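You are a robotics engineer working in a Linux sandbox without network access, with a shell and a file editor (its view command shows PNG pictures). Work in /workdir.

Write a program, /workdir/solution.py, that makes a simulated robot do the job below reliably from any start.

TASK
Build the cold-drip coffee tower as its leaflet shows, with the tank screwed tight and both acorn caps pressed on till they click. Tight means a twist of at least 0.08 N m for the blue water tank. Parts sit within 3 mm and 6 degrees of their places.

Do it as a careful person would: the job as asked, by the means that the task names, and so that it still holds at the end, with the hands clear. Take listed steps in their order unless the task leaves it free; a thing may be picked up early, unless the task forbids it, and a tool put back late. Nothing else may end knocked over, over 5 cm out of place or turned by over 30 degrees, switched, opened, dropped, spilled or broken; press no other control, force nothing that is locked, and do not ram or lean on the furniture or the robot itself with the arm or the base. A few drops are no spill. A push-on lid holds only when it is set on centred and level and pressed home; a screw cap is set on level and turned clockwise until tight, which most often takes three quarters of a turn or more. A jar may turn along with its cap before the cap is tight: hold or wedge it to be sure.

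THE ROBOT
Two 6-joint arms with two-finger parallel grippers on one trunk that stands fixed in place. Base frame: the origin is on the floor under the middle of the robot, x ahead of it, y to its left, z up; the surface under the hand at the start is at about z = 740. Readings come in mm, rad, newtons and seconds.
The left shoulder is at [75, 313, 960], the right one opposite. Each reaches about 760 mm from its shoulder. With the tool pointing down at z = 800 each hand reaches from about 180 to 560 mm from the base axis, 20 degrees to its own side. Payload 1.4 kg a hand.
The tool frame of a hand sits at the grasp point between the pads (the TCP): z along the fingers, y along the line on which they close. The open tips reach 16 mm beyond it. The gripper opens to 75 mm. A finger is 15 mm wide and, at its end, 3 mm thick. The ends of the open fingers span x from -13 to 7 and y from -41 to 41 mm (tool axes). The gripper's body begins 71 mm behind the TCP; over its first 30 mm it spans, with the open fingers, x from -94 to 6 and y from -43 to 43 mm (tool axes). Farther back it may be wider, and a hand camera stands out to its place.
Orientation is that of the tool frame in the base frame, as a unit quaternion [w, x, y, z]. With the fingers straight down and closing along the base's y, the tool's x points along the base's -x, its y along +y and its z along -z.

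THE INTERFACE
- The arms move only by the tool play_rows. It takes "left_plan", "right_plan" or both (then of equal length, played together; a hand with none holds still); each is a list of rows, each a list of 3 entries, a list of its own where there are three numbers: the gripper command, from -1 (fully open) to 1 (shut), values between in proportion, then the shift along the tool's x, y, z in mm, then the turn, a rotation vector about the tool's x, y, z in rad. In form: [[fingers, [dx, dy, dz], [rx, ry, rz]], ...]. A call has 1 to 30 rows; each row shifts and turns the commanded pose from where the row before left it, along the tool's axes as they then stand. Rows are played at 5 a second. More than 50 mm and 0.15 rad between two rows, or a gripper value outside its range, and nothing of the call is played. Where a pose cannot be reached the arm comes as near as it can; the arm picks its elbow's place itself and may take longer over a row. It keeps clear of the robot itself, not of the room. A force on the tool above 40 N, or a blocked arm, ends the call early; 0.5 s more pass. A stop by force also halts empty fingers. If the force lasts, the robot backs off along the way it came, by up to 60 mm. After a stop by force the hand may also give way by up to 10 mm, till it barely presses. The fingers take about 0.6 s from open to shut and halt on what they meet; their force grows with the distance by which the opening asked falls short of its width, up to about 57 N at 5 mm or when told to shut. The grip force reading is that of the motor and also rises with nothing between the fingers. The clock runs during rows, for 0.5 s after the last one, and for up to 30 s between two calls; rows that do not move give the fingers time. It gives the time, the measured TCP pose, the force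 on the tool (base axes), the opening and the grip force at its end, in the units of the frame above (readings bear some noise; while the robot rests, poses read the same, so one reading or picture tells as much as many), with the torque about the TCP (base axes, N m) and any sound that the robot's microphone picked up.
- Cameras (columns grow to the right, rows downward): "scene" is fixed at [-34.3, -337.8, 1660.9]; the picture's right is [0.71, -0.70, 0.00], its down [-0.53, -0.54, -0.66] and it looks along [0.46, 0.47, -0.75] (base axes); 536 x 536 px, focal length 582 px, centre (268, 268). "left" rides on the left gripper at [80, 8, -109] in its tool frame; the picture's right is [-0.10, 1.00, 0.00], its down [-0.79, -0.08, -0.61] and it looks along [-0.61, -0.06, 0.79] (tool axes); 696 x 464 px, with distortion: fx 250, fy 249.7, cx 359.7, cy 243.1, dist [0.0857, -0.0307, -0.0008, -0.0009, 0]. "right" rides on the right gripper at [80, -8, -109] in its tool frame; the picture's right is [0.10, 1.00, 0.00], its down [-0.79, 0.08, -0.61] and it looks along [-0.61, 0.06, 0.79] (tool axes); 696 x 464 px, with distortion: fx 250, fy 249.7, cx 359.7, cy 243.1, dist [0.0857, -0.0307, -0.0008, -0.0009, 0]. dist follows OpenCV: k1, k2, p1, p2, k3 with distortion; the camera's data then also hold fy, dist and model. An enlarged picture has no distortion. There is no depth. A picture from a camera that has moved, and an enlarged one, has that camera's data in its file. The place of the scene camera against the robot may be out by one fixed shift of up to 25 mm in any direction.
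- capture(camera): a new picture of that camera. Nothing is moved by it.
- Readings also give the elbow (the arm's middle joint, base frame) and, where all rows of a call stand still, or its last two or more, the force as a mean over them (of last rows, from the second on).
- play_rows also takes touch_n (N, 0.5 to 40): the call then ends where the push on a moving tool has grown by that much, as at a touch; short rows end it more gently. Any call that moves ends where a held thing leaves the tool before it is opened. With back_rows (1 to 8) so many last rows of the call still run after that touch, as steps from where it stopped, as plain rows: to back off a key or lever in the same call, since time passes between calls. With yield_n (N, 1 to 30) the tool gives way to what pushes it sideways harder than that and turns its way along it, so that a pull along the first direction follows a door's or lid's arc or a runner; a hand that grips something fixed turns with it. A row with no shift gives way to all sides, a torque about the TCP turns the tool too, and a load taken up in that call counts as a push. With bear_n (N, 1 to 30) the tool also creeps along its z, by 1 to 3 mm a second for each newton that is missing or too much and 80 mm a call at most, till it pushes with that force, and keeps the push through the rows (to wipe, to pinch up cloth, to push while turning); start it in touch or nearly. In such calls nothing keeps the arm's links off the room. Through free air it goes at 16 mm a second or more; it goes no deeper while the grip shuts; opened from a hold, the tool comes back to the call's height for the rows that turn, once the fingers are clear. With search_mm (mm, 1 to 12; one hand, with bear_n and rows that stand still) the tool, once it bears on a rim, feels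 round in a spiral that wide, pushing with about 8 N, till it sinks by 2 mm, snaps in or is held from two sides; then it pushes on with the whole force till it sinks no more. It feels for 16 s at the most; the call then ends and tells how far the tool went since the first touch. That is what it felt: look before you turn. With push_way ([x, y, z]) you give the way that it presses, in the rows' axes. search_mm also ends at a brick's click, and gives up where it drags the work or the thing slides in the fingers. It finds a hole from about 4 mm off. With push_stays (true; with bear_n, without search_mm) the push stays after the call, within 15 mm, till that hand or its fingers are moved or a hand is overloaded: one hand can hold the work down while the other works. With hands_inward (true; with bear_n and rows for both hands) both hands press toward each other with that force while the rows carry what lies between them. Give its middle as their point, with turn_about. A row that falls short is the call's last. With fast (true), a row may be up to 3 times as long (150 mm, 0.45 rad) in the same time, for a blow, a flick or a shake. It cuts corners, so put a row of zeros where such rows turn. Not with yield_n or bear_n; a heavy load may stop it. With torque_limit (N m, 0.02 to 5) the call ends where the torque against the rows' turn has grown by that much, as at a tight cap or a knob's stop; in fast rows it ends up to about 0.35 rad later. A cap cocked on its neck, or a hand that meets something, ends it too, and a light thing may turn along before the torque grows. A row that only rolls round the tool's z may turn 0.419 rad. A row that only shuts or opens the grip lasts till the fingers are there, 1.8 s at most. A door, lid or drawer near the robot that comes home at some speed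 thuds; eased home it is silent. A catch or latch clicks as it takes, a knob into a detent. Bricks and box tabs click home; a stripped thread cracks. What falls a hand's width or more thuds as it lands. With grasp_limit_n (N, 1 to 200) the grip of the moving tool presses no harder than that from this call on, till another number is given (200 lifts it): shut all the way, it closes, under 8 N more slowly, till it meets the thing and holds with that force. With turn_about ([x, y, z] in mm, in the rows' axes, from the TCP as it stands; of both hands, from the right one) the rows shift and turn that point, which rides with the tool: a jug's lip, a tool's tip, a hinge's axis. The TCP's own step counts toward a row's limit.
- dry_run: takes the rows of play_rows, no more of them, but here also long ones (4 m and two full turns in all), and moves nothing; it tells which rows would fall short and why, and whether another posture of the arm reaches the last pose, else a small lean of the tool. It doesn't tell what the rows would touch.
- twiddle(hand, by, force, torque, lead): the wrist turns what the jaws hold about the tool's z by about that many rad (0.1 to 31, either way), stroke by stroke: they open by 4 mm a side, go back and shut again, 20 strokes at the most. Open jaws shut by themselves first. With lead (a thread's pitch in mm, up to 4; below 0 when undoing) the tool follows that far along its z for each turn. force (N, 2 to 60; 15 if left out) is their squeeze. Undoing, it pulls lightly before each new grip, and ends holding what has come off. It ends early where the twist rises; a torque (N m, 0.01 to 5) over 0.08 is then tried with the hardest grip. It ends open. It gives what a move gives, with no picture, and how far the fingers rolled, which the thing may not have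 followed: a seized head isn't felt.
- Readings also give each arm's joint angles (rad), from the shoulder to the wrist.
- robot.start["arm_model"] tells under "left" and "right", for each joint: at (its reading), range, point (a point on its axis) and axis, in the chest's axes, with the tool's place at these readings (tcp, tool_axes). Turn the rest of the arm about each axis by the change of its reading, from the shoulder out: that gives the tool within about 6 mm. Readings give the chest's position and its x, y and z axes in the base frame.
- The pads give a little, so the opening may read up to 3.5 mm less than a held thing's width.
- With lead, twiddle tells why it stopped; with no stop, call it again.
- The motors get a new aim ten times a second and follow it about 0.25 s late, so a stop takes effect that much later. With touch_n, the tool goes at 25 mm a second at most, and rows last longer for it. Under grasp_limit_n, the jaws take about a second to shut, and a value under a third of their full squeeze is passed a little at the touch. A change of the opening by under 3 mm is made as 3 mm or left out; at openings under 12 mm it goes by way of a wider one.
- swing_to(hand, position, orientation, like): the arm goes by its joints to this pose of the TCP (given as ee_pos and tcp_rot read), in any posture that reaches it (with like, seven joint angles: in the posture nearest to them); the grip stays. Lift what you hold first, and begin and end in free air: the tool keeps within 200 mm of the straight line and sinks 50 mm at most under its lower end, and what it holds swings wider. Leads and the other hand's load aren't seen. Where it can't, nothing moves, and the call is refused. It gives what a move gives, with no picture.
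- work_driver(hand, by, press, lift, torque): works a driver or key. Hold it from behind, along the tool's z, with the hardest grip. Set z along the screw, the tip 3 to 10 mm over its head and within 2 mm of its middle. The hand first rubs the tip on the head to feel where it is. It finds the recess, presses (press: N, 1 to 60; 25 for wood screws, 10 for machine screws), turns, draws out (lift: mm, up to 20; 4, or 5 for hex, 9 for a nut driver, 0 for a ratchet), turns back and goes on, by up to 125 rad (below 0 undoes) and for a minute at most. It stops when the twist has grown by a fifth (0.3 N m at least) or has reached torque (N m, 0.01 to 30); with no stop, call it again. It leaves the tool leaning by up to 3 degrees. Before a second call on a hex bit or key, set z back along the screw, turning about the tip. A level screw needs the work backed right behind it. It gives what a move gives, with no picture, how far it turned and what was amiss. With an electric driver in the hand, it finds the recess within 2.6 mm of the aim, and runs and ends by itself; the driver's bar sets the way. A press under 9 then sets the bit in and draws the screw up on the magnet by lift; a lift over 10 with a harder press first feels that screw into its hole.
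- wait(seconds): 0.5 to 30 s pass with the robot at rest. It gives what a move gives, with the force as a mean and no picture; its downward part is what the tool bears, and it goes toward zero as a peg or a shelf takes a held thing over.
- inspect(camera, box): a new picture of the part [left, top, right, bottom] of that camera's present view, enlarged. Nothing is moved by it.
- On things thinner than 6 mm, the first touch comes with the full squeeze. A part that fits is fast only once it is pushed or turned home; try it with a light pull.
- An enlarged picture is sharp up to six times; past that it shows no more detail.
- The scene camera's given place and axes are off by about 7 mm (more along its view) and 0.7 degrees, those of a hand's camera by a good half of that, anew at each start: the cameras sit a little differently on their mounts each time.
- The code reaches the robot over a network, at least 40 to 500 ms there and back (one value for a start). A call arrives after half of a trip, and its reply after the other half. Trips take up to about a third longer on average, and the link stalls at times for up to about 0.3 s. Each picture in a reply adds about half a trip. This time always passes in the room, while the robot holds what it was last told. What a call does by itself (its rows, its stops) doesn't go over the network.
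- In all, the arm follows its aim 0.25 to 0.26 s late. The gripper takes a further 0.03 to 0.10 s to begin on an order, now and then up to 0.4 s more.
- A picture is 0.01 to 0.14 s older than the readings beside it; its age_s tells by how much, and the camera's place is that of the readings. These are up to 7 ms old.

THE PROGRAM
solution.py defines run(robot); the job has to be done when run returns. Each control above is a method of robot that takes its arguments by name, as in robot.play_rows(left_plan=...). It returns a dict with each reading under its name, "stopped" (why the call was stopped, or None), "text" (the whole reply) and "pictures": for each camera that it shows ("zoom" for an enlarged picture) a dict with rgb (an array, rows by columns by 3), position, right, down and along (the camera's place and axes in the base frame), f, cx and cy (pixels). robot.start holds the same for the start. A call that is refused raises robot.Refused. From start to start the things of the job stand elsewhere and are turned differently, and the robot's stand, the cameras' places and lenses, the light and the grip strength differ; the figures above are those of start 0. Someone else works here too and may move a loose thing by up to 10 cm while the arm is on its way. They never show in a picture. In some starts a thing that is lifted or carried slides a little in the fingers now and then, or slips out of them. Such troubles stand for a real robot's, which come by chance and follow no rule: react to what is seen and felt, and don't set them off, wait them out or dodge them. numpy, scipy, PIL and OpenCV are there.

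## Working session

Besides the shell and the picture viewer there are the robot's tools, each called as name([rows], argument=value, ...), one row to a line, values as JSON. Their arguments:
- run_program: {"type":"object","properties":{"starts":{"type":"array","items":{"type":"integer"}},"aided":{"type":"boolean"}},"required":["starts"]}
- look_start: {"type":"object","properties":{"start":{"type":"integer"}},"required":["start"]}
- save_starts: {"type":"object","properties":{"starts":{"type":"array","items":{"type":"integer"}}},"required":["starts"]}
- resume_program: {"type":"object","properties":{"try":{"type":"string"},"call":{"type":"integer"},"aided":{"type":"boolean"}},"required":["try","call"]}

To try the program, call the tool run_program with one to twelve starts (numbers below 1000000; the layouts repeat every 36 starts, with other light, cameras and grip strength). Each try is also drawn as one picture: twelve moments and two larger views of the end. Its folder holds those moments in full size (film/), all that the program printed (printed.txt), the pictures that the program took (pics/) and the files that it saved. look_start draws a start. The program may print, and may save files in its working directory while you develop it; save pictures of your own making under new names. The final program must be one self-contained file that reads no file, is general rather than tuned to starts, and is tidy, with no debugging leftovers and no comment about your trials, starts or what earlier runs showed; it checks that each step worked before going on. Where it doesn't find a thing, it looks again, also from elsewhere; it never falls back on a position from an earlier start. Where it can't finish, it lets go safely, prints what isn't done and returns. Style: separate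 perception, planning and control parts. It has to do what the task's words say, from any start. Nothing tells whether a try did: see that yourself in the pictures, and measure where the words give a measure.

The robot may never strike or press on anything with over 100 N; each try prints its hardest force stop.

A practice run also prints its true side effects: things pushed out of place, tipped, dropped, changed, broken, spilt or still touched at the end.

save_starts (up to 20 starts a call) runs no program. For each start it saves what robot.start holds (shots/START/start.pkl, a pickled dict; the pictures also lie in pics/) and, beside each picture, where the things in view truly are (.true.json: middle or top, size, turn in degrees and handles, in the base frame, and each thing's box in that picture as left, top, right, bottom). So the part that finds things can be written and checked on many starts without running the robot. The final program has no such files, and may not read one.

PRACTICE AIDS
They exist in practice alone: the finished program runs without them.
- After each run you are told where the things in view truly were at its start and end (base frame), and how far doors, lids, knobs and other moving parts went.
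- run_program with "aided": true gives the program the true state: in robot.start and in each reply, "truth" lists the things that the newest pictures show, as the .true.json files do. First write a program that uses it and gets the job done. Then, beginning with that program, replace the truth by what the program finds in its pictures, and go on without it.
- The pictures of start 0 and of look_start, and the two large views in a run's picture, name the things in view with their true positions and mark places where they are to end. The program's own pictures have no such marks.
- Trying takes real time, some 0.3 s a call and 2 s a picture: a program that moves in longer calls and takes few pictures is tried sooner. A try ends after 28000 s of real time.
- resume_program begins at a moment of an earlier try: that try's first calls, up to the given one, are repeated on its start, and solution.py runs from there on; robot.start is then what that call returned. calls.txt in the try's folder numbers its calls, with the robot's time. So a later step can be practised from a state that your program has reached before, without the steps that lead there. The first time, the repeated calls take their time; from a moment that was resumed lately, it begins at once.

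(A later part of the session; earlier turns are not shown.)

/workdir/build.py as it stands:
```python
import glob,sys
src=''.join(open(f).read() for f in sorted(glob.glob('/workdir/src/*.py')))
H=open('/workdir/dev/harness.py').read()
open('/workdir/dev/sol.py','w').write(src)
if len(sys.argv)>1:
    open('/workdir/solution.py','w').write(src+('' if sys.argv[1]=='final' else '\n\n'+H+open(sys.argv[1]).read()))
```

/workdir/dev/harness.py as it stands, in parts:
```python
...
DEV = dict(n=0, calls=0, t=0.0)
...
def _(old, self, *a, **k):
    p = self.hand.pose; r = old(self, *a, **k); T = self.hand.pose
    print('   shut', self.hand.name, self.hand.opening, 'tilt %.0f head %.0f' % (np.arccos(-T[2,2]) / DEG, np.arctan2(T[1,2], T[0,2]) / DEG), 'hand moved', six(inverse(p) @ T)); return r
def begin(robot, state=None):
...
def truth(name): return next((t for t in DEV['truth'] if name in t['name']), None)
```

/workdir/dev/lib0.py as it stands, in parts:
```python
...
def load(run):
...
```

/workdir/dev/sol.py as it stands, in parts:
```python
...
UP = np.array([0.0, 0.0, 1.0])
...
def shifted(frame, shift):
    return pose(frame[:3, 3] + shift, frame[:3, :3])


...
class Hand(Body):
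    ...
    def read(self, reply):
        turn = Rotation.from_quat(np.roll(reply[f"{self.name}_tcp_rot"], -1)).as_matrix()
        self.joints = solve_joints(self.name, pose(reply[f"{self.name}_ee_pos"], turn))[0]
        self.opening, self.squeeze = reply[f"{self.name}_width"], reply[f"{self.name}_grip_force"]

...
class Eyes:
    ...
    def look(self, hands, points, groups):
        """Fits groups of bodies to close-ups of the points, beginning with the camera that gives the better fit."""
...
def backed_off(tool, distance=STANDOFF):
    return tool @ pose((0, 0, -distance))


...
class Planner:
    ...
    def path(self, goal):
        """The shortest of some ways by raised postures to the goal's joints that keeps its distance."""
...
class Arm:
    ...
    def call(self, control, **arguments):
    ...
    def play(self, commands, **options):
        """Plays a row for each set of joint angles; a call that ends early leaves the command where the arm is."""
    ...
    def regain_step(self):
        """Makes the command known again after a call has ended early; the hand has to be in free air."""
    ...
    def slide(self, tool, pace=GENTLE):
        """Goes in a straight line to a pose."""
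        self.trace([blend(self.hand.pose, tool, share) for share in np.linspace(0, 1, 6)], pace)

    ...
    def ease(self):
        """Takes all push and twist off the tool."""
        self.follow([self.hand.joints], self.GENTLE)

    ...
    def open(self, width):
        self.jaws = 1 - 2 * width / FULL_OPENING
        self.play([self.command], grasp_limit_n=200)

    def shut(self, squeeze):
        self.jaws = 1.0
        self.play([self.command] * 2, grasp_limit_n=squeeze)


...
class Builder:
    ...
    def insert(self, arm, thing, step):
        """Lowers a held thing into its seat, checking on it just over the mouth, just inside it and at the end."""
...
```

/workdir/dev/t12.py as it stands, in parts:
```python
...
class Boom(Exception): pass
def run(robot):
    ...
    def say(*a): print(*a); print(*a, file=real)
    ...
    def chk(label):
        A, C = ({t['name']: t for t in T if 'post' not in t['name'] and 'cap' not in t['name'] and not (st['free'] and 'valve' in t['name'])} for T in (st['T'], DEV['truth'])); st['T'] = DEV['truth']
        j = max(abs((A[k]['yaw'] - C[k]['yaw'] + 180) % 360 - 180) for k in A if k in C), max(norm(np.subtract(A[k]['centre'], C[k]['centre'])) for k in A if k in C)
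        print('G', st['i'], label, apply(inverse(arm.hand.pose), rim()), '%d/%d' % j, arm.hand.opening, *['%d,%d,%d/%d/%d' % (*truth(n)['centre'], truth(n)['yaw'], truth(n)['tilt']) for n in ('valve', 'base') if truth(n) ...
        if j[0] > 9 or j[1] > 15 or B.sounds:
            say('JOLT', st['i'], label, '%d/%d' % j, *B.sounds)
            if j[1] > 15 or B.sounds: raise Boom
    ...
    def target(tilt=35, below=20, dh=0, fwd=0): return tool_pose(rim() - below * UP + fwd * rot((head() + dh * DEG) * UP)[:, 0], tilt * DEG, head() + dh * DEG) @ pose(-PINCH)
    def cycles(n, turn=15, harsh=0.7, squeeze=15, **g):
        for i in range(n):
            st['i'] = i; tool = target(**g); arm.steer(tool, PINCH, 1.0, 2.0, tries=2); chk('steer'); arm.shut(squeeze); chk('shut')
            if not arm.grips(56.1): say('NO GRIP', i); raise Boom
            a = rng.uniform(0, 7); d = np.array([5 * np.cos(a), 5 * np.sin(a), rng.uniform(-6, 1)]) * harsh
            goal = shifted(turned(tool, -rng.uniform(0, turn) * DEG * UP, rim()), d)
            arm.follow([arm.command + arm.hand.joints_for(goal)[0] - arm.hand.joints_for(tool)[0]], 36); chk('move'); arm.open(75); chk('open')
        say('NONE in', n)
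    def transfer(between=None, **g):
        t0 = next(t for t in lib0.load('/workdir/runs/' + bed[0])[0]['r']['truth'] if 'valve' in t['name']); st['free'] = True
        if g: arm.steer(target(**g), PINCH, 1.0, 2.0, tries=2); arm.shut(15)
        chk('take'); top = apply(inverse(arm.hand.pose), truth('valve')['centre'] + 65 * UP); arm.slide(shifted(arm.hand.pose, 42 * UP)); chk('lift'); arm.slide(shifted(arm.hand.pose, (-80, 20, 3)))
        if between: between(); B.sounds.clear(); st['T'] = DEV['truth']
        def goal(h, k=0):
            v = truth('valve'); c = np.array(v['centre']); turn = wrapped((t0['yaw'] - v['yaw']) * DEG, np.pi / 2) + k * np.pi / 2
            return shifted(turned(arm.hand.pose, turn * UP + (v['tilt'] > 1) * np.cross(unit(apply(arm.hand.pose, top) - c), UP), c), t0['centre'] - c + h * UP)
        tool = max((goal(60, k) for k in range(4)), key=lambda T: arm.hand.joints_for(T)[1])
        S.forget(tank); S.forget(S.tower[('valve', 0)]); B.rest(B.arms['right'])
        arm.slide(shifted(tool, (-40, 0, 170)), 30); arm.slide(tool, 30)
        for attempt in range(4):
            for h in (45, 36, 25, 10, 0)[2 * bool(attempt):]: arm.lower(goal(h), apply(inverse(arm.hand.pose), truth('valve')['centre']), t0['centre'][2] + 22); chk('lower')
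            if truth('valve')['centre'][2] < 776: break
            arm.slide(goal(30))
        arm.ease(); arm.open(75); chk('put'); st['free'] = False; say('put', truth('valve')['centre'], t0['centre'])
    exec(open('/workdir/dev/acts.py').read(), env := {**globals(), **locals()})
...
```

```bash
cd /workdir && for r in 053_start54 051_start13 053_start52; do echo == $r; awk '/STEP \(.tank/{f++} f==1' runs/$r/out.txt | grep -v "steer\|lower" | sed -E 's/cpu.*off seat/ /; s/hand moved//' | cut -c1-130 | head -34; done
```

```text
== 053_start54
STEP ('tank', 0)
  look 121 c840 t1051 cpu0.1 tank sup 0.75 moved [ 1.2 -3.  -0.1  0.   0.   0. ] hand 1.0
   shut left 54.8 tilt 40 head -48  [ 0.7 -0.2 -0.1 -0.2  0.2 -0.1]
  look 122 c847 t1060 cpu0.1 tank sup 0.58 moved [-0.3 -2.   0.2 -0.1  0.1 -0.1] hand 0.0
  look 123 c851 t1068   [-1.   0.1 33.6] tilt 0.3 hand 1.2 1.5
  look 124 c857 t1074   [-1.7 -0.5 13.9] tilt 0.7 hand 0.7 1.6
  look 125 c861 t1078   [-1.  1.  9.] tilt 0.8 hand 1.2 1.7
  look 126 c867 t1084   [0.2 0.1 4.5] tilt 0.7 hand 0.8 1.7
   twists c873 span 50 idle 10 12/0 1/-1 4/-1 1/-1 False
  look 127 c876 t1096   [ 0.1 -0.3  4.5] tilt 0.1 hand 1.1 1.8
   shut left 55.5 tilt 41 head 40  [ 0.1  0.9  0.2 -0.4  0.1  0. ]
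   twists c888 span 100 idle 3 7/-1 -2/-1 -2/-1 6/-1 -2/-1 -1/-1 1/-1 False
  look 128 c891 t1122   [ 0.1 -0.1  4.2] tilt 0.1 hand 1.2 1.9
   shut left 54.8 tilt 41 head 40  [-1.1  0.  -0.9  0.2  0.1 -0.1]
   twists c905 span 100 idle 1 7/-1 0/-1 1/-1 -2/-1 12/-1 5/-1 4/-1 False
  look 129 c908 t1150   [ 0.1 -0.2  3.7] tilt 0.1 hand 1.0 1.8
   shut left 55.5 tilt 41 head 39  [ 0.2  0.1 -0.1 -0.1  0.1 -0.2]
   twists c920 span 100 idle 1 16/-1 13/-1 11/-1 6/-1 11/-1 9/-1 6/-1 False
  look 130 c923 t1176   [ 0.1 -0.2  3.2] tilt 0.2 hand 1.0 1.8
   shut left 55.0 tilt 41 head 40  [-1.   0.2 -0.8  0.2 -0.2  0.2]
   twists c936 span 100 idle 5 13/-1 12/-1 3/-1 6/-1 14/-1 9/-1 7/-1 False
  look 131 c939 t1202   [ 0.  -0.1  2.8] tilt 0.2 hand 1.4 1.9
   shut left 55.2 tilt 41 head 40  [-0.2 -0.1  0.   0.1  0.1 -0.1]
   twists c953 span 100 idle 8 11/-1 1/-1 -1/-1 0/-1 3/-1 -0/-1 -2/-1 False
  look 132 c956 t1230   [ 0.  -0.1  2.4] tilt 0.2 hand 1.1 1.9
   shut left 55.2 tilt 41 head 40  [ 1.2 -0.3  3.1 -0.3 -0.   0.1]
   twists c970 span 100 idle 7 3/-1 2/-1 1/-1 2/-1 -3/-1 1/-1 -4/-1 False
  look 133 c973 t1258   [ 0.2 -0.2  3.7] tilt 0.6 hand 1.0 0.6
FAIL Lost("the base isn't where it should be") [('build', 1962), ('put_in', 1941), ('fasten', 1865), ('screw_tight', 1842), ('look
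Trying again: the base isn't where it should be.
   TEXT 976 None ['heard: thud, thud']
   TEXT 977 None ['heard: thud']
== 051_start13
STEP ('tank', 0)
  look 115 c727 t1124 cpu0.1 tank sup 0.73 moved [-0.2 -1.3 -0.1  0.   0.   0. ] hand 0.7
   shut left 55.0 tilt 35 head -36  [ 0.4 -0.4  1.9  0.1  0.3  0.1]
  look 116 c733 t1134 cpu0.1 tank sup 0.60 moved [ 0.6 -1.   0.1  0.6 -0.3 -0.4] hand 0.0
  look 117 c737 t1143   [-1.6 -2.2 20.3] tilt 1.6 hand 1.0 1.5
  look 118 c742 t1151   [-0.6 -0.1 16. ] tilt 0.3 hand 0.5 1.2
  look 119 c750 t1162   [-0.   0.1  4.6] tilt 1.0 hand 0.9 1.3
   twists c756 span 55 idle 10 7/0 -3/-1 -2/-1 3/-1 False
  look 120 c759 t1178   [ 0.  -0.1  4.4] tilt 0.1 hand 0.9 1.3
   shut left 55.6 tilt 36 head 43  [ 0.8 -0.2  1.5 -0.3  0.2  0.2]
   twists c772 span 105 idle 0 6/-1 2/0 -1/0 0/0 4/-1 2/-1 -2/-1 8/-1 False
  look 121 c775 t1209   [-0. -0.  4.] tilt 0.2 hand 1.3 1.3
   shut left 55.4 tilt 36 head 43  [ 0.1 -0.1  1.4 -0.   0.1  0. ]
   twists c788 span 105 idle 2 -0/-1 8/-1 2/-1 8/-1 6/-1 8/-1 9/-1 5/-1 False
  look 122 c791 t1240   [0.  0.  3.5] tilt 0.2 hand 0.9 1.3
   shut left 54.8 tilt 36 head 42  [-0.2 -0.1  0.4  0.   0.1  0.2]
   twists c805 span 105 idle 3 12/-1 1/-1 1/-1 -4/-1 6/-1 14/-1 8/-1 7/-1 False
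  look 123 c808 t1272   [-0.   0.1  3.1] tilt 0.3 hand 0.9 1.3
   shut left 55.6 tilt 36 head 43  [ 0.8 -1.2  2.7 -0.1 -0.1  0. ]
   twists c821 span 105 idle 6 1/-1 6/-1 6/-1 5/-1 4/-1 -1/-1 6/-1 -1/-1 False
  look 124 c824 t1302   [-0.   0.1  2.7] tilt 0.3 hand 1.1 1.4
   shut left 55.4 tilt 36 head 43  [ 1.7  1.5  1.3 -0.4  0.2  0.1]
   twists c838 span 105 idle 6 4/-1 3/-1 3/-1 1/-1 1/-1 2/-1 -6/-1 -2/-1 False
  look 125 c841 t1333   [-0.  -0.1  2.2] tilt 0.2 hand 0.9 1.4
   shut left 54.9 tilt 36 head 43  [ 0.4 -1.2 -0.3  0.  -0.   0.1]
   twists c854 span 105 idle 3 9/-1 12/-1 14/-1 15/-1 14/-1 12/-1 5/-1 7/-1 False
  look 126 c857 t1364   [ 0.  -0.   1.7] tilt 0.3 hand 1.4 1.4
   shut left 55.6 tilt 35 head 43  [-0.5  0.  -0.  -0.3  0.2  0.1]
   TEXT 863 stopped in row 4 (left hand): the held thing left the tool; the commanded pose is now the measured one ['heard: pop, p
FAIL Setback('the left arm stopped: stopped in row 4 (left hand): the held thing left the tool; the commanded pose is now the meas
Trying again: the left arm stopped: stopped in row 4 (left hand): the held thing left the tool; the commanded pose is now the meas
== 053_start52
STEP ('tank', 0)
  look 118 c821 t1090 cpu0.1 tank sup 0.74 moved [-0.5 -0.5 -0.1  0.   0.   0. ] hand 0.6
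   shut left 55.4 tilt 39 head -36  [-0.1  0.3 -0.7 -0.1  0.2  0.2]
  look 119 c839 t1110 cpu0.1 tank sup 0.58 moved [ 0.2 -0.9  1.5  0.2 -0.1 -0.2] hand 0.0
  look 120 c843 t1118   [-2.2  1.5 29.3] tilt 0.6 hand 0.7 1.3
  look 121 c848 t1124   [-0.5  0.4 14.9] tilt 0.5 hand 0.7 1.4
  look 122 c854 t1131   [0.3 0.1 4.6] tilt 0.7 hand 0.5 1.3
   twists c860 span 55 idle 10 -4/-1 -1/-1 2/-1 6/-1 False
  look 123 c863 t1145   [ 0.1 -0.1  4.5] tilt 0.1 hand 0.6 1.2
   shut left 54.7 tilt 39 head 37  [-0.4 -0.1  0.8 -0.1 -0.  -0.1]
   twists c876 span 100 idle 1 7/-1 -5/-1 -8/-1 -13/-1 -6/-1 -8/-1 -1/-1 False
  look 124 c879 t1173   [0.6 0.1 5.1] tilt 1.9 hand 1.7 1.6
FAIL Lost("the tank isn't where it should be") [('build', 1962), ('put_in', 1941), ('fasten', 1865), ('screw_tight', 1842), ('look
Trying again: the tank isn't where it should be.
```

```bash
cd /workdir && cut -c1-260 dev/t13.py; ls dev/toy; cut -c1-200 dev/toy/*.py | head -80
```

```text
class Boom(Exception): pass
def run(robot):
    real = sys.stdout; B = begin(robot); rng = np.random.default_rng(1); st = dict(i=-1)
    def say(*a): print(*a); print(*a, file=real)
    try:
        B.survey(); S = B.scene; arm = B.arms['left']
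        tank, valve = S.named('tank')[0], S.named('valve')[0]; step = DEV['step'] = ('tank', 0)
        S.tower = {('valve', 0): valve}
        def straighten():
            S.stand(valve, valve.pose)
            if step in S.tower: tank.settle(shifted(S.seat(*step)[0], np.clip(tank.position[2] - S.seat(*step)[0][2, 3], 0, 6) * UP), (0.6, 0.6, 1, 0.5, 0.5, 0), valve)
        Scene.straighten = lambda self: straighten()
        B.pick(arm, tank, Planner(S, arm.hand, [tank, B.hands['right']]).best_grip(tank, B.station(step)))
        B.carry(arm, tank, B.station(step)); B.watch(arm, tank, step, B.tool_for(arm, tank, step, 0)); B.insert(arm, tank, step); S.tower[step] = tank; S.straighten()
        middle = shifted(B.tool_for(arm, tank, step, 0), -S.seat(*step)[0][:3, 3]); foot = inverse(middle)[:3, 3]
        tool = pose(tank.position) @ middle; arm.bear(3, foot, tool)
        for _ in range(2): tool = arm.turn(-10 * DEG, foot, tool)
        arm.ease(); arm.open(FULL_OPENING); hs = []
        def chk(label):
            v = truth('valve'); j = norm(np.subtract(v['centre'], st.get('v', v)['centre'])); st['v'] = v
            print('G', st['i'], DEV['calls'], label, apply(inverse(arm.hand.pose), tank.position + 60.7 * UP), arm.hand.opening, v['centre'], v['yaw'], v['tilt'], *B.sounds)
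            if j > 8 or v['tilt'] > 8 or B.sounds: say('JOLT', st['i'], label, '%.0f' % j); raise Boom
        for i in range(70):
            st['i'] = i
            if i % 10 == 0: hs.append('%.1f' % -B.look_at_tower(arm, tank, step)[2]); off = tank.position + 60.7 * UP - truth('valve')['centre']; checkpoint(B, 'c%d' % i)
            rim = truth('valve')['centre'] + off; head = bearing('left', rim) + 8 * DEG
            tilt, below, fwd = (35, 20, 0) if i < 45 else (40, 30, 16)
            tool = tool_pose(rim - below * UP + fwd * rot(head * UP)[:, 0], tilt * DEG, head) @ pose(-PINCH)
            arm.steer(tool, PINCH, 1.2, 2.0, tries=1); chk('steer'); arm.shut(15); chk('shut')
            a = rng.uniform(0, 7); goal = shifted(turned(tool, -rng.uniform(0, 25) * DEG * UP, rim), (3 * np.cos(a), 3 * np.sin(a), rng.uniform(-4, 1)))
            arm.follow([arm.command + arm.hand.joints_for(goal)[0] - arm.hand.joints_for(tool)[0]], 36); chk('move'); arm.open(75); chk('open')
        say('NONE')
    except Boom: pass
    except Exception as e: fail(); say('EXC', st['i'], str(e)[-130:-80])
    say(*hs)
MUJOCO_LOG.TXT
mc.py
mc2.py
mc3.py
s0.txt
s1.txt
scan.py
sl.py
tower.py
import mujoco, numpy as np, sys, time
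from scipy.spatial.transform import Rotation as R
FE=np.array([(7, 0, 16), (7, 3, 16), (-5, 0, 16), (-5, 3, 16), (-19, 0, 0), (-19, 5, 0),(7, 0, -11), (7, 7, -11), (-27, 0, -11), (-27, 7, -11)])/1000
def box(*h): 
    h=np.array(h)/1000; return dict(xml='type="box" size="%g %g %g"'%tuple(h), sup=lambda d:np.abs(d)@h)
def cyl(r,h):
    r/=1000;h/=1000; return dict(xml='type="cylinder" size="%g %g"'%(r,h), sup=lambda d:r*np.hypot(d[:,0],d[:,1])+h*np.abs(d[:,2]))
mesh=dict(xml='type="mesh" mesh="f"',sup=lambda d:(d@FE.T).max(1))
def test(name,A,B,axis,spread,n=60000,spin=np.pi,flags='',tilt=(1e-5,1e-1)):
    m=mujoco.MjModel.from_xml_string(f'<mujoco><option><flag {flags}/></option><asset><mesh name="f" vertex="{" ".join(map(str,FE.ravel()))}"/></asset><worldbody><body pos=".5 .2 1"><freejoint/><geom 
    d=mujoco.MjData(m); g=np.random.default_rng(0); a=np.eye(3)[axis]
    t=np.exp(g.uniform(*np.log(tilt),n)); s=g.uniform(-spin,spin,n)
    Q=R.from_rotvec(g.normal(size=(n,3))*t[:,None])*R.from_rotvec(s[:,None]*a)
    pen=np.exp(g.uniform(np.log(1e-9),np.log(3e-4),n))
    p=g.uniform(-1,1,(n,3))*np.array(spread)/1000; p[:,axis]=A['sup'](a[None])+B['sup'](Q.inv().apply(-a))-pen
    W=R.from_rotvec(g.uniform(0,7,n)[:,None]*[0,0,1]); q=np.c_[np.tile([.5,.2,1],(n,1)),np.roll(W.as_quat(),1,1),W.apply(p)+[.5,.2,1],np.roll((W*Q).as_quat(),1,1)]
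    bad=[];hit=0
    for i in range(n):
        d.qpos[:]=q[i]; mujoco.mj_kinematics(m,d); mujoco.mj_collision(m,d)
        if d.ncon:
            hit+=1; k=d.contact.dist.argmin()
            if d.contact.dist[k]<-pen[i]-1e-3: bad.append((pen[i],t[i],s[i],-1000*d.contact.dist[k],*W[i].inv().apply(d.contact.frame[k,:3])))
    print(name,flags,'contacts',hit,'bad',len(bad))
    for b in bad[:5]: print('    pen %.0e tilt %.0e spin %.2f depth %.1f n %.1f %.1f %.1f'%b)
if __name__=='__main__':
  for fl in ('multiccd="enable"','multiccd="disable"'):
    test('facet-mesh',box(5,1.4,25),mesh,1,(5,0,20),flags=fl)
    test('facet-padbox',box(5,1.4,25),box(7,1.5,14),1,(5,0,25),flags=fl)
    test('cylside-mesh',cyl(28,25),mesh,1,(3,0,20),flags=fl)
    test('cylside-box',cyl(28,25),box(7,1.5,14),1,(3,0,20),flags=fl)
    test('shelf-disc',box(20,7,5),cyl(14,1),2,(14,14,0),flags=fl)
    test('shelf-ringbox',box(20,7,5),box(2.5,2.2,7),2,(20,7,0),flags=fl)
    test('hole-shank',box(20,7,5),box(8.9,8.9,10),1,(1,0,5),spin=0.02,flags=fl)
from mc import *
def gen(name,A,B,n=3000,flags='',margin=0,near=False):
    m=mujoco.MjModel.from_xml_string(f'<mujoco><option><flag {flags}/></option><default><geom margin="{margin}"/></default><asset><mesh name="f" vertex="{" ".join(map(str,FE.ravel()))}"/></asset><worl
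    d=mujoco.MjData(m); g=np.random.default_rng(0); bad=[]; tot=0
    def depth(p):
        d.qpos[7:10]=d.qpos[:3]+p; mujoco.mj_kinematics(m,d); mujoco.mj_collision(m,d)
        return -d.contact.dist.min() if d.ncon else -1
    for i in range(n):
        Q=R.from_rotvec(g.normal(size=3)*np.exp(g.uniform(np.log(1e-3),np.log(.3))))*R.from_rotvec([0,g.uniform(-3,3),0]) if near else R.random(random_state=g)
        d.qpos[10:]=np.roll(Q.as_quat(),1); u=g.normal(size=3)*([1,.3,2] if near else 1); u/=np.linalg.norm(u); lo,hi=0,0.15
        for _ in range(26):
            mid=(lo+hi)/2
            if depth(u*mid)>0: lo=mid
            else: hi=mid
        for pen in (1e-8,1e-7,1e-6,3e-6,1e-5,1e-4,5e-4):
            x=depth(u*(lo-pen)); tot+=1
            if x>pen+1.5e-3: bad.append((pen,1000*x,*d.contact.frame[d.contact.dist.argmin(),:3]))
    print(name,'near' if near else 'any','margin',margin,'bad',len(bad),'of',tot, [(p,sum(b[0]==p for b in bad)) for p in sorted({b[0] for b in bad})])
    for b in sorted(bad,key=lambda b:-b[1])[:2]: print('    pen %.0e depth %.1f n %.1f %.1f %.1f'%b)
cap=dict(xml='type="capsule" size=".004 .02"')
for margin in (0,0.0005):
  for near in (False,True):
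    gen('facet-mesh',box(5,1.4,25),mesh,margin=margin,near=near)
    gen('facet-padbox',box(5,1.4,25),box(7,1.5,14),margin=margin,near=near)
    gen('cyl-mesh',cyl(28,2),mesh,margin=margin,near=near)
    gen('cyl-box',cyl(28,2),box(7,1.5,14),margin=margin,near=near)
    gen('facet-capsule',box(5,1.4,25),cap,margin=margin,near=near)
from mc import *
np.set_printoptions(precision=2,suppress=True,linewidth=200)
def sat(a,b,Rm,p):
    "true separation (neg = depth), index of axis"
    n=len(p); I=np.tile(np.eye(3),(n,1,1)); C=Rm.transpose(0,2,1)
    ax=np.concatenate([I,C,np.cross(I[:,:,None],C[:,None]).reshape(n,9,3)],1); ax/=np.linalg.norm(ax,axis=2,keepdims=True)+1e-30
    s=np.abs(np.einsum('nki,ni->nk',ax,p))-np.abs(ax)@a-np.abs(ax@Rm)@b
    return s.max(1),s.argmax(1)
def model(a,b,margin):
    m=mujoco.MjModel.from_xml_string(f'<mujoco><default><geom margin="{margin}"/></default><worldbody><body><freejoint/><geom type="box" size="%g %g %g"/></body><body><freejoint/><geom type="box" size
def scan(a,b,Q,p0,u,gap,margin,swap=False):
    a=np.array(a)/1000;b=np.array(b)/1000; Rm=Q.as_matrix(); n=len(u); lo=np.zeros(n); hi=lo+.2
    for _ in range(30):
        mid=(lo+hi)/2; s=sat(a,b,Rm,p0+u*mid[:,None])[0]<gap; lo=np.where(s,mid,lo); hi=np.where(s,hi,mid)
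    p=p0+u*lo[:,None]; s,k=sat(a,b,Rm,p); m,d=model(b,a,margin) if swap else model(a,b,margin); q=np.c_[p,np.roll(Q.as_quat(),1,1)]; out=np.ones(n); N=np.zeros((n,3))
    for i in range(n):
        d.qpos[7*(not swap):][:7]=q[i]; mujoco.mj_kinematics(m,d); mujoco.mj_collision(m,d)
        if d.ncon: j=d.contact.dist.argmin(); out[i]=d.contact.dist[j]; N[i]=d.contact.frame[j,:3]
    return p,s,k,out,N
if __name__=='__main__':
```

```bash
cd /workdir && cat >> dev/acts.py <<'EOF'
def trial(*variants, n=9):
    for g in variants:
        say('V', *g.values())
        try:
            arm.slide(shifted(target(**g), 45 * UP)); cycles(n, turn=8, harsh=0.5, **g); continue
        except Boom: pass
        except Setback as e: say('SB', str(e)[-100:-60])
        arm.call('wait', seconds=1); arm.open(75); arm.slide(shifted(backed_off(arm.hand.pose), 20 * UP)); arm.regain_step(); B.sounds.clear(); st['T'] = DEV['truth']
        v = truth('valve')
        if v['tilt'] > 4 or v['centre'][2] > 776: return
EOF
cat > dev/variants.txt <<'EOF'
look(); transfer(); trial(dict(tilt=35, below=3), dict(tilt=35, below=20))
look(); transfer(); trial(dict(tilt=60, below=46), dict(tilt=35, below=20))
EOF
```

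```text
(no output)
```

resume_program(try="053_start54", call=970, aided=true)

```text
start 54: the program ran to its end; ended at 1308 s after 41 calls; force stops 1, the hardest at 40 N; side effects: none; picture: runs/093_start54/film.png
truly, at the start (base frame, mm): tower base middle [563.0, 202.0, 753.0], turned -118.0 degrees; cork pad middle [372.0, 606.0, 756.0], turned -123.0 degrees; small carafe middle [345.0, 517.0, 770.0], turned -95.0 degrees; carafe funnel middle [365.0, 393.0, 750.0], turned -83.0 degrees; two-pin post middle [621.0, 12.0, 809.0], turned -86.0 degrees; two-pin post middle [625.0, -48.0, 809.0], turned -86.0 degrees; round-hole shelf middle [493.0, 477.0, 757.0], turned -77.0 degrees; brass collar middle [412.0, 312.0, 747.0], turned -100.0 degrees; amber brew cup middle [370.0, 220.0, 770.0], turned -97.0 degrees; stemmed filter middle [414.0, 136.0, 765.0], turned -88.0 degrees; drip dish middle [383.0, 56.0, 747.0], turned -94.0 degrees; socket post middle [629.0, -108.0, 798.0], turned -86.0 degrees; socket post middle [633.0, -168.0, 798.0], turned -86.0 degrees; square-hole shelf middle [584.0, 498.0, 757.0], turned -77.0 degrees; drip valve middle [507.0, -16.0, 772.0], turned -106.0 degrees; tank lid middle [460.0, -222.0, 752.0], turned -89.0 degrees
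truly, at the end (base frame, mm): tower base middle [563.0, 202.0, 753.0], turned -118.0 degrees; cork pad middle [563.0, 202.0, 754.0], turned -166.0 degrees; small carafe middle [563.0, 203.0, 789.0], turned -144.0 degrees; carafe funnel middle [458.0, 306.0, 750.0], turned -55.0 degrees; two-pin post middle [532.0, 146.0, 813.0], turned -79.0 degrees; round-hole shelf middle [563.0, 202.0, 855.0], turned -119.0 degrees; brass collar middle [563.0, 202.0, 860.0], turned -111.0 degrees; amber brew cup middle [563.0, 203.0, 874.0], turned -95.0 degrees; stemmed filter middle [563.0, 203.0, 873.0], turned -60.0 degrees; drip dish middle [563.0, 203.0, 905.0], turned -69.0 degrees; socket post middle [593.0, 258.0, 912.0], turned -34.0 degrees; socket post middle [532.0, 146.0, 912.0], turned -48.0 degrees; square-hole shelf middle [562.0, 202.0, 951.0], turned -118.0 degrees; drip valve middle [436.0, 23.0, 788.0], turned -8.0 degrees; tank lid middle [460.0, -222.0, 752.0], turned -89.0 degrees; acorn cap middle [593.0, 258.0, 966.0], turned -61.0 degrees
put [476.0, 25.0, 774.0] [507.0, -16.0, 772.0]
V 35 3
SB its limit at 40 N (the readings are from
```

resume_program(try="053_start54", call=970, aided=true)

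```text
start 54: the program ran to its end; ended at 1313 s after 47 calls; force stops 0; side effects: none; picture: runs/094_start54/film.png
truly, at the start (base frame, mm): tower base middle [563.0, 202.0, 753.0], turned -118.0 degrees; cork pad middle [372.0, 606.0, 756.0], turned -123.0 degrees; small carafe middle [345.0, 517.0, 770.0], turned -95.0 degrees; carafe funnel middle [365.0, 393.0, 750.0], turned -83.0 degrees; two-pin post middle [621.0, 12.0, 809.0], turned -86.0 degrees; two-pin post middle [625.0, -48.0, 809.0], turned -86.0 degrees; round-hole shelf middle [493.0, 477.0, 757.0], turned -77.0 degrees; brass collar middle [412.0, 312.0, 747.0], turned -100.0 degrees; amber brew cup middle [370.0, 220.0, 770.0], turned -97.0 degrees; stemmed filter middle [414.0, 136.0, 765.0], turned -88.0 degrees; drip dish middle [383.0, 56.0, 747.0], turned -94.0 degrees; socket post middle [629.0, -108.0, 798.0], turned -86.0 degrees; socket post middle [633.0, -168.0, 798.0], turned -86.0 degrees; square-hole shelf middle [584.0, 498.0, 757.0], turned -77.0 degrees; drip valve middle [507.0, -16.0, 772.0], turned -106.0 degrees; tank lid middle [460.0, -222.0, 752.0], turned -89.0 degrees
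truly, at the end (base frame, mm): tower base middle [563.0, 202.0, 753.0], turned -118.0 degrees; cork pad middle [563.0, 202.0, 754.0], turned -166.0 degrees; small carafe middle [563.0, 203.0, 789.0], turned -144.0 degrees; carafe funnel middle [458.0, 306.0, 750.0], turned -55.0 degrees; two-pin post middle [532.0, 146.0, 813.0], turned -79.0 degrees; round-hole shelf middle [563.0, 202.0, 855.0], turned -119.0 degrees; brass collar middle [563.0, 202.0, 860.0], turned -111.0 degrees; amber brew cup middle [563.0, 203.0, 874.0], turned -95.0 degrees; stemmed filter middle [563.0, 203.0, 873.0], turned -61.0 degrees; drip dish middle [563.0, 203.0, 905.0], turned -69.0 degrees; socket post middle [593.0, 258.0, 912.0], turned -35.0 degrees; socket post middle [532.0, 146.0, 912.0], turned -48.0 degrees; square-hole shelf middle [562.0, 202.0, 951.0], turned -119.0 degrees; drip valve middle [414.0, -28.0, 787.0], turned -75.0 degrees; tank lid middle [460.0, -222.0, 752.0], turned -89.0 degrees; acorn cap middle [593.0, 258.0, 966.0], turned -61.0 degrees
put [424.0, -12.0, 800.0] [507.0, -16.0, 772.0]
V 60 46
JOLT 0 steer 14/22
```

```bash
cd /workdir && python3 - <<'EOF'
s=open('dev/t12.py').read()
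s=s.replace("def transfer(between=None, **g):","def transfer(between=None, release=lambda: arm.open(75), **g):")
s=s.replace("arm.ease(); arm.open(75); chk('put')","arm.ease(); release(); chk('put')")
s=s.replace("def cycles(n, turn=15, harsh=0.7, squeeze=15, **g):","def cycles(n, turn=15, harsh=0.7, squeeze=15, soft=0, **g):")
s=s.replace("chk('steer'); arm.shut(squeeze); chk('shut')","chk('steer'); soft and arm.shut(soft); arm.shut(squeeze); chk('shut')")
s=s.replace("chk('move'); arm.open(75); chk('open')","chk('move'); env['gentle'](soft) if soft else arm.open(75); chk('open')")
open('dev/t12.py','w').write(s)
EOF
cat >> dev/acts.py <<'EOF'
def gentle(n=2):
    arm.ease(); arm.shut(n); print('   soft', arm.hand.opening, arm.hand.squeeze); arm.jaws = -1.0; arm.play([arm.command], grasp_limit_n=n)
EOF
python3 build.py dev/t12.py
cat > dev/variants.txt <<'EOF'
look(); transfer(release=gentle); trial(dict(soft=2), dict(soft=0))
look(); transfer(release=gentle); trial(dict(soft=2), dict(soft=0))
EOF
```

```text
(no output)
```

resume_program(try="053_start54", call=970, aided=true)

```text
start 54: the program ran to its end; ended at 1299 s after 36 calls; force stops 0; side effects: tower tank is still touched; picture: runs/095_start54/film.png
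truly, at the start (base frame, mm): tower base middle [563.0, 202.0, 753.0], turned -118.0 degrees; cork pad middle [372.0, 606.0, 756.0], turned -123.0 degrees; small carafe middle [345.0, 517.0, 770.0], turned -95.0 degrees; carafe funnel middle [365.0, 393.0, 750.0], turned -83.0 degrees; two-pin post middle [621.0, 12.0, 809.0], turned -86.0 degrees; two-pin post middle [625.0, -48.0, 809.0], turned -86.0 degrees; round-hole shelf middle [493.0, 477.0, 757.0], turned -77.0 degrees; brass collar middle [412.0, 312.0, 747.0], turned -100.0 degrees; amber brew cup middle [370.0, 220.0, 770.0], turned -97.0 degrees; stemmed filter middle [414.0, 136.0, 765.0], turned -88.0 degrees; drip dish middle [383.0, 56.0, 747.0], turned -94.0 degrees; socket post middle [629.0, -108.0, 798.0], turned -86.0 degrees; socket post middle [633.0, -168.0, 798.0], turned -86.0 degrees; square-hole shelf middle [584.0, 498.0, 757.0], turned -77.0 degrees; drip valve middle [507.0, -16.0, 772.0], turned -106.0 degrees; tank lid middle [460.0, -222.0, 752.0], turned -89.0 degrees
truly, at the end (base frame, mm): tower base middle [563.0, 202.0, 753.0], turned -118.0 degrees; small carafe middle [563.0, 203.0, 789.0], turned -144.0 degrees; carafe funnel middle [458.0, 306.0, 750.0], turned -55.0 degrees; two-pin post middle [532.0, 146.0, 813.0], turned -79.0 degrees; round-hole shelf middle [563.0, 202.0, 855.0], turned -119.0 degrees; brass collar middle [563.0, 202.0, 860.0], turned -111.0 degrees; amber brew cup middle [563.0, 203.0, 874.0], turned -95.0 degrees; stemmed filter middle [563.0, 203.0, 873.0], turned -61.0 degrees; drip dish middle [563.0, 203.0, 905.0], turned -69.0 degrees; socket post middle [593.0, 258.0, 912.0], turned -35.0 degrees; socket post middle [532.0, 146.0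, 912.0], turned -48.0 degrees; square-hole shelf middle [562.0, 202.0, 951.0], turned -119.0 degrees; drip valve middle [482.0, -10.0, 782.0], turned -97.0 degrees; tank lid middle [460.0, -222.0, 752.0], turned -89.0 degrees; acorn cap middle [593.0, 258.0, 966.0], turned -61.0 degrees; acorn cap middle [532.0, 146.0, 966.0], turned -74.0 degrees
put [499.0, -6.0, 785.0] [507.0, -16.0, 772.0]
V 2
EXC -1 run.<locals>.target() got an unexpected keyword argument 'soft'
```

resume_program(try="053_start54", call=970, aided=true)

```text
start 54: the program ran to its end; ended at 1300 s after 37 calls; force stops 0; side effects: none; picture: runs/096_start54/film.png
truly, at the start (base frame, mm): tower base middle [563.0, 202.0, 753.0], turned -118.0 degrees; cork pad middle [372.0, 606.0, 756.0], turned -123.0 degrees; small carafe middle [345.0, 517.0, 770.0], turned -95.0 degrees; carafe funnel middle [365.0, 393.0, 750.0], turned -83.0 degrees; two-pin post middle [621.0, 12.0, 809.0], turned -86.0 degrees; two-pin post middle [625.0, -48.0, 809.0], turned -86.0 degrees; round-hole shelf middle [493.0, 477.0, 757.0], turned -77.0 degrees; brass collar middle [412.0, 312.0, 747.0], turned -100.0 degrees; amber brew cup middle [370.0, 220.0, 770.0], turned -97.0 degrees; stemmed filter middle [414.0, 136.0, 765.0], turned -88.0 degrees; drip dish middle [383.0, 56.0, 747.0], turned -94.0 degrees; socket post middle [629.0, -108.0, 798.0], turned -86.0 degrees; socket post middle [633.0, -168.0, 798.0], turned -86.0 degrees; square-hole shelf middle [584.0, 498.0, 757.0], turned -77.0 degrees; drip valve middle [507.0, -16.0, 772.0], turned -106.0 degrees; tank lid middle [460.0, -222.0, 752.0], turned -89.0 degrees
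truly, at the end (base frame, mm): tower base middle [563.0, 202.0, 753.0], turned -118.0 degrees; small carafe middle [563.0, 203.0, 789.0], turned -144.0 degrees; carafe funnel middle [458.0, 306.0, 750.0], turned -55.0 degrees; two-pin post middle [532.0, 146.0, 813.0], turned -79.0 degrees; round-hole shelf middle [563.0, 202.0, 855.0], turned -119.0 degrees; brass collar middle [563.0, 202.0, 860.0], turned -111.0 degrees; amber brew cup middle [563.0, 203.0, 874.0], turned -95.0 degrees; stemmed filter middle [563.0, 203.0, 873.0], turned -61.0 degrees; drip dish middle [563.0, 203.0, 905.0], turned -69.0 degrees; socket post middle [593.0, 258.0, 912.0], turned -35.0 degrees; socket post middle [532.0, 146.0, 912.0], turned -48.0 degrees; square-hole shelf middle [562.0, 202.0, 951.0], turned -119.0 degrees; drip valve middle [488.0, -9.0, 772.0], turned -97.0 degrees; tank lid middle [460.0, -222.0, 752.0], turned -89.0 degrees; acorn cap middle [593.0, 258.0, 966.0], turned -61.0 degrees; acorn cap middle [532.0, 146.0, 966.0], turned -74.0 degrees
put [488.0, -9.0, 772.0] [507.0, -16.0, 772.0]
V 2
EXC -1 run.<locals>.target() got an unexpected keyword argument 'soft'
```

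```bash
cd /workdir && python3 - <<'EOF'
import sys; sys.path.insert(0,'dev')
import lib0, numpy as np
np.set_printoptions(precision=3, suppress=True, linewidth=200)
for run in ('095','096','094','093','092','091'):
    L=lib0.load('/workdir/runs/%s_start54'%run)
    L=[e for e in L if e['name'] not in('inspect','start')]
    k=next(i for i,e in enumerate(L) if 'ease' in e['tag']['where'])
    print(run)
    for e in L[k-2:k+5]:
        r=e['r']; v=next(t for t in r['truth'] if 'valve' in t['name'])
        print('  ',r['time_s'], [w for w in e['tag']['where'] if w in('ease','shut','open','lower','gentle','slide','steer')], r['left_ee_pos'], r['left_width'], r['left_grip_force'], r['left_wrist_force'], v['centre'], v['yaw'], v['tilt'])
EOF
```

```text
095
   1293.4 ['lower'] [502.1, -21.3, 850.7] 55.2 13.2 [-1.4, 0.8, 1.7] [508.0, -17.0, 776.0] -106.0 2
   1294.3 ['lower'] [502.5, -20.4, 848.7] 55.2 12.6 [0.2, -0.3, 0.1] [508.0, -17.0, 773.0] -106.0 2
   1295.5 ['ease'] [501.9, -19.2, 847.8] 55.2 13.6 [-1.8, -0.2, -0.6] [507.0, -16.0, 773.0] -106.0 2
   1296.8 ['gentle', 'ease'] [502.5, -18.8, 848.1] 55.2 13.0 [0.1, -0.1, -0.9] [507.0, -16.0, 773.0] -106.0 2
   1297.8 ['gentle', 'shut'] [502.1, -19.3, 847.9] 55.5 6.0 [-3.2, 1.8, 0.0] [507.0, -15.0, 773.0] -106.0 2
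   1298.8 ['gentle'] [509.3, -12.5, 848.5] 75.0 0.0 [0.4, 1.0, 0.5] [499.0, -6.0, 785.0] -103.0 8
096
   1294.2 ['lower'] [503.1, -22.0, 848.1] 55.2 13.4 [1.6, -0.8, 1.2] [508.0, -16.0, 773.0] -106.0 1
   1295.1 ['lower'] [502.8, -22.3, 847.4] 55.2 13.2 [-0.2, 0.4, -0.4] [508.0, -16.0, 772.0] -106.0 1
   1296.3 ['ease'] [503.4, -21.1, 847.2] 55.2 13.3 [-2.5, 2.3, 1.6] [508.0, -16.0, 772.0] -106.0 1
   1297.5 ['gentle', 'ease'] [503.6, -20.8, 847.2] 55.2 13.0 [-1.5, 1.0, -0.1] [508.0, -16.0, 772.0] -106.0 1
   1298.5 ['gentle', 'shut'] [503.7, -20.6, 847.2] 55.5 5.2 [-2.7, 1.8, -0.5] [508.0, -16.0, 772.0] -106.0 1
   1299.6 ['gentle'] [503.2, -21.1, 847.3] 75.0 0.1 [-2.9, 1.1, -1.2] [488.0, -9.0, 772.0] -97.0 0
094
   1297.7 ['lower'] [503.6, -22.9, 847.1] 55.2 12.4 [-3.0, 1.1, 3.2] [508.0, -16.0, 772.0] -106.0 1
   1298.5 ['lower'] [503.7, -22.9, 847.0] 55.2 13.1 [-2.3, 0.3, 3.5] [508.0, -16.0, 772.0] -106.0 1
   1299.8 ['ease'] [504.3, -21.2, 847.5] 55.2 12.8 [-2.4, 1.4, 0.2] [508.0, -16.0, 772.0] -106.0 1
   1300.8 ['open'] [504.7, -23.7, 849.4] 75.0 0.1 [-3.4, 1.7, -0.1] [424.0, -12.0, 800.0] -89.0 107
   1303.9 ['slide'] [414.3, -11.3, 900.8] 75.0 0.0 [2.9, -2.1, -0.3] [414.0, -28.0, 787.0] -75.0 105
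   1306.3 ['steer', 'slide'] [402.8, -25.2, 840.8] 75.0 0.0 [1.1, 1.1, -0.6] [414.0, -28.0, 787.0] -75.0 105
   1307.1 ['steer'] [402.1, -25.9, 840.3] 75.0 0.0 [1.4, 0.1, 1.8] [414.0, -28.0, 787.0] -75.0 105
093
   1293.8 ['lower'] [502.8, -22.9, 847.8] 55.2 12.7 [-1.9, 1.6, -0.3] [508.0, -16.0, 772.0] -106.0 1
   1294.6 ['lower'] [503.0, -22.5, 847.4] 55.2 13.1 [0.1, 0.4, 1.2] [508.0, -16.0, 772.0] -106.0 1
   1296.0 ['ease'] [503.8, -21.1, 847.8] 55.2 13.5 [-1.1, 0.1, -0.5] [508.0, -16.0, 772.0] -106.0 1
   1297.0 ['open'] [502.4, -22.9, 847.5] 75.0 0.0 [-2.4, 0.6, 0.0] [476.0, 25.0, 774.0] -78.0 6
   1299.8 ['slide'] [474.0, 20.3, 916.0] 75.0 0.0 [-1.9, 2.4, -2.4] [421.0, 12.0, 772.0] -54.0 0
   1302.1 ['steer', 'slide'] [428.0, 8.9, 879.3] 75.0 0.1 [-0.5, 1.0, 0.0] [444.0, 7.0, 773.0] -73.0 4
   1303.8 [] [428.8, 9.2, 879.8] 75.0 0.2 [0.2, -0.6, 0.3] [452.0, 3.0, 795.0] -17.0 44
092
   1296.8 ['lower'] [501.9, -23.5, 847.6] 55.2 13.0 [-0.7, 0.9, -1.0] [506.0, -15.0, 772.0] -106.0 2
   1297.7 ['lower'] [502.7, -24.7, 847.3] 55.2 12.8 [-1.3, 1.4, 0.4] [507.0, -16.0, 772.0] -106.0 2
   1298.9 ['ease'] [503.6, -22.8, 847.4] 55.2 13.4 [-4.6, 3.1, -1.5] [507.0, -16.0, 772.0] -106.0 2
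   1300.0 ['open'] [505.0, -26.9, 850.1] 75.0 0.1 [-0.8, 1.2, -0.6] [485.0, 17.0, 777.0] -48.0 7
   1302.0 ['steer', 'slide'] [481.7, 14.1, 855.0] 75.0 0.1 [4.4, -3.3, -0.3] [477.0, 27.0, 772.0] -48.0 0
   1302.8 ['steer'] [481.5, 13.8, 857.1] 75.0 0.0 [2.6, -2.1, -0.2] [477.0, 27.0, 772.0] -48.0 0
   1303.7 ['steer'] [478.3, 15.9, 854.6] 75.0 0.0 [4.6, -2.8, -0.3] [477.0, 27.0, 772.0] -48.0 0
091
   1294.2 ['lower'] [502.9, -20.5, 851.1] 55.2 12.7 [0.1, -0.5, -0.1] [507.0, -17.0, 776.0] -106.0 2
   1295.0 ['lower'] [502.6, -20.1, 848.2] 55.2 13.1 [-3.2, 2.1, 1.3] [507.0, -17.0, 773.0] -106.0 2
   1296.3 ['ease'] [502.1, -19.7, 848.0] 55.2 13.2 [-0.1, 0.1, -1.7] [507.0, -17.0, 772.0] -106.0 2
   1297.3 ['open'] [502.5, -19.9, 848.2] 75.0 0.1 [0.1, -0.2, 0.5] [507.0, -16.0, 772.0] -106.0 0
   1299.1 ['steer', 'slide'] [504.0, -20.2, 852.8] 75.0 0.0 [-5.5, 4.4, 0.1] [507.0, -16.0, 772.0] -106.0 0
   1300.0 ['steer'] [503.7, -20.8, 852.8] 75.0 0.1 [-1.0, 1.1, 1.4] [507.0, -16.0, 772.0] -106.0 0
   1300.8 ['steer'] [502.5, -20.8, 851.8] 75.0 0.1 [-0.9, 1.6, 1.1] [507.0, -16.0, 772.0] -106.0 0
```

```bash
cd /workdir && for r in runs/068_*; do echo $(basename $r) $(tail -2 $r/out.txt | tr '\n' ' ' | cut -c1-100) $(grep "^G [0-9]* [0-9]* shut" $r/out.txt | sed -n '5p;50p' | cut -c1-60 | tr '\n' ' '); done; grep "^G" runs/092_start54/out.txt | grep shut | awk '{printf "%s ", $(NF-2)}'; echo; grep "^G" runs/068_start54/out.txt | grep shut | sed -E 's/.*\] ([0-9.]+) \[.*/\1/' | tr '\n' ' '; echo; grep "^G" runs/070_start54/out.txt | grep shut | awk '{printf "%s ", $(NF-2)}'
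```

```text
068_start0 NONE 4.7 4.4 3.9 3.6 3.1 2.3 2.0 G 4 117 shut [-9.4 1.6 -2.7] 55.5 [458.0, 64.0, 772.0] -86. G 49 307 shut [ -4.8 0.2 -19.6] 54.1 [458.0, 65.0, 772.0]
068_start11 NONE 4.8 4.3 3.9 3.5 3.1 2.8 2.1 G 4 116 shut [-7.9 1.1 -2.5] 55.2 [488.0, 66.0, 772.0] -104 G 49 309 shut [ -2.9 0.9 -19.6] 53.8 [487.0, 66.0, 772.0]
068_start13 NONE 4.8 4.4 4.0 3.6 3.2 2.8 2.1 G 4 114 shut [-7.9 0.3 -2.5] 55.6 [488.0, 2.0, 772.0] -94.0 G 49 315 shut [ -3.5 0.4 -19. ] 53.7 [485.0, 4.0, 772.0] -
068_start14 NONE 4.8 4.4 4.0 3.7 3.2 2.9 2.3 G 4 113 shut [-10.1 0.1 -2.2] 55.4 [494.0, 59.0, 772.0] - G 49 311 shut [ -3.8 0.6 -18.5] 54.0 [493.0, 59.0, 772.0]
068_start17 NONE 4.9 4.4 3.9 3.5 3.2 2.8 2.1 G 4 115 shut [-11. 1.4 -2.3] 55.5 [546.0, 40.0, 772.0] - G 49 319 shut [ -4.6 0.7 -19.3] 54.2 [545.0, 40.0, 772.0]
068_start4 NONE 4.7 4.4 3.9 3.5 3.2 2.7 2.1 G 4 117 shut [-8.3 0.7 -1.6] 55.5 [515.0, 30.0, 772.0] -94. G 49 322 shut [ -3.5 0.3 -18.8] 54.0 [515.0, 31.0, 772.0]
068_start52 NONE 4.8 4.4 3.9 3.5 3.1 2.6 2.0 G 4 118 shut [-8. 0.3 -2.8] 55.4 [493.0, -9.0, 772.0] -89. G 49 317 shut [ -3.8 0.4 -18.7] 53.8 [493.0, -8.0, 772.0]
068_start54 NONE 4.7 4.4 4.0 3.6 3.2 2.8 2.2 G 4 118 shut [-11.3 1.5 -1.6] 55.2 [506.0, -16.0, 772.0] G 49 320 shut [ -4.3 -1.4 -19.2] 54.2 [508.0, -14.0, 772.0]
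55.0 54.8 54.8 55.5 55.5 55.2 55.2 50.2 55.8 55.8 55.2 55.2 55.2 45.0 55.5 55.5 55.5 54.8 54.8 55.2 55.5 55.8 55.8 55.8 55.0 55.0 55.0 55.5 55.2 55.0 55.5 55.5 55.5 55.5 55.5 56.0 55.8 55.0 
55.2 55.2 55.5 54.8 55.2 55.2 55.2 54.8 55.5 55.5 55.5 55.5 54.8 56.0 55.0 55.5 55.0 55.5 55.0 54.8 55.0 55.0 55.5 55.5 55.5 55.0 55.5 56.0 55.5 55.5 55.5 55.2 55.0 55.2 55.5 54.8 55.5 55.0 55.0 54.8 55.2 55.5 55.0 54.8 55.2 54.0 54.0 54.0 53.8 54.2 54.0 54.0 54.2 53.8 54.8 53.8 54.0 54.2 54.2 54.0 54.0 54.2 54.0 54.0 54.0 54.0 54.0 54.0 54.0 53.8 
55.0 55.5 55.5 55.2 55.2 54.8 55.2 55.5 55.0 55.0 55.0 55.5 55.5 54.8 55.8 55.8 55.2 55.2 56.0 55.5 54.8 55.8 55.5 55.2 55.5 55.8 55.8 55.0 54.8 54.8 55.0 55.5 55.5 56.0 54.8 55.0 55.0 55.5 55.2 55.0 55.8 55.2 55.2 55.5 55.0 
```

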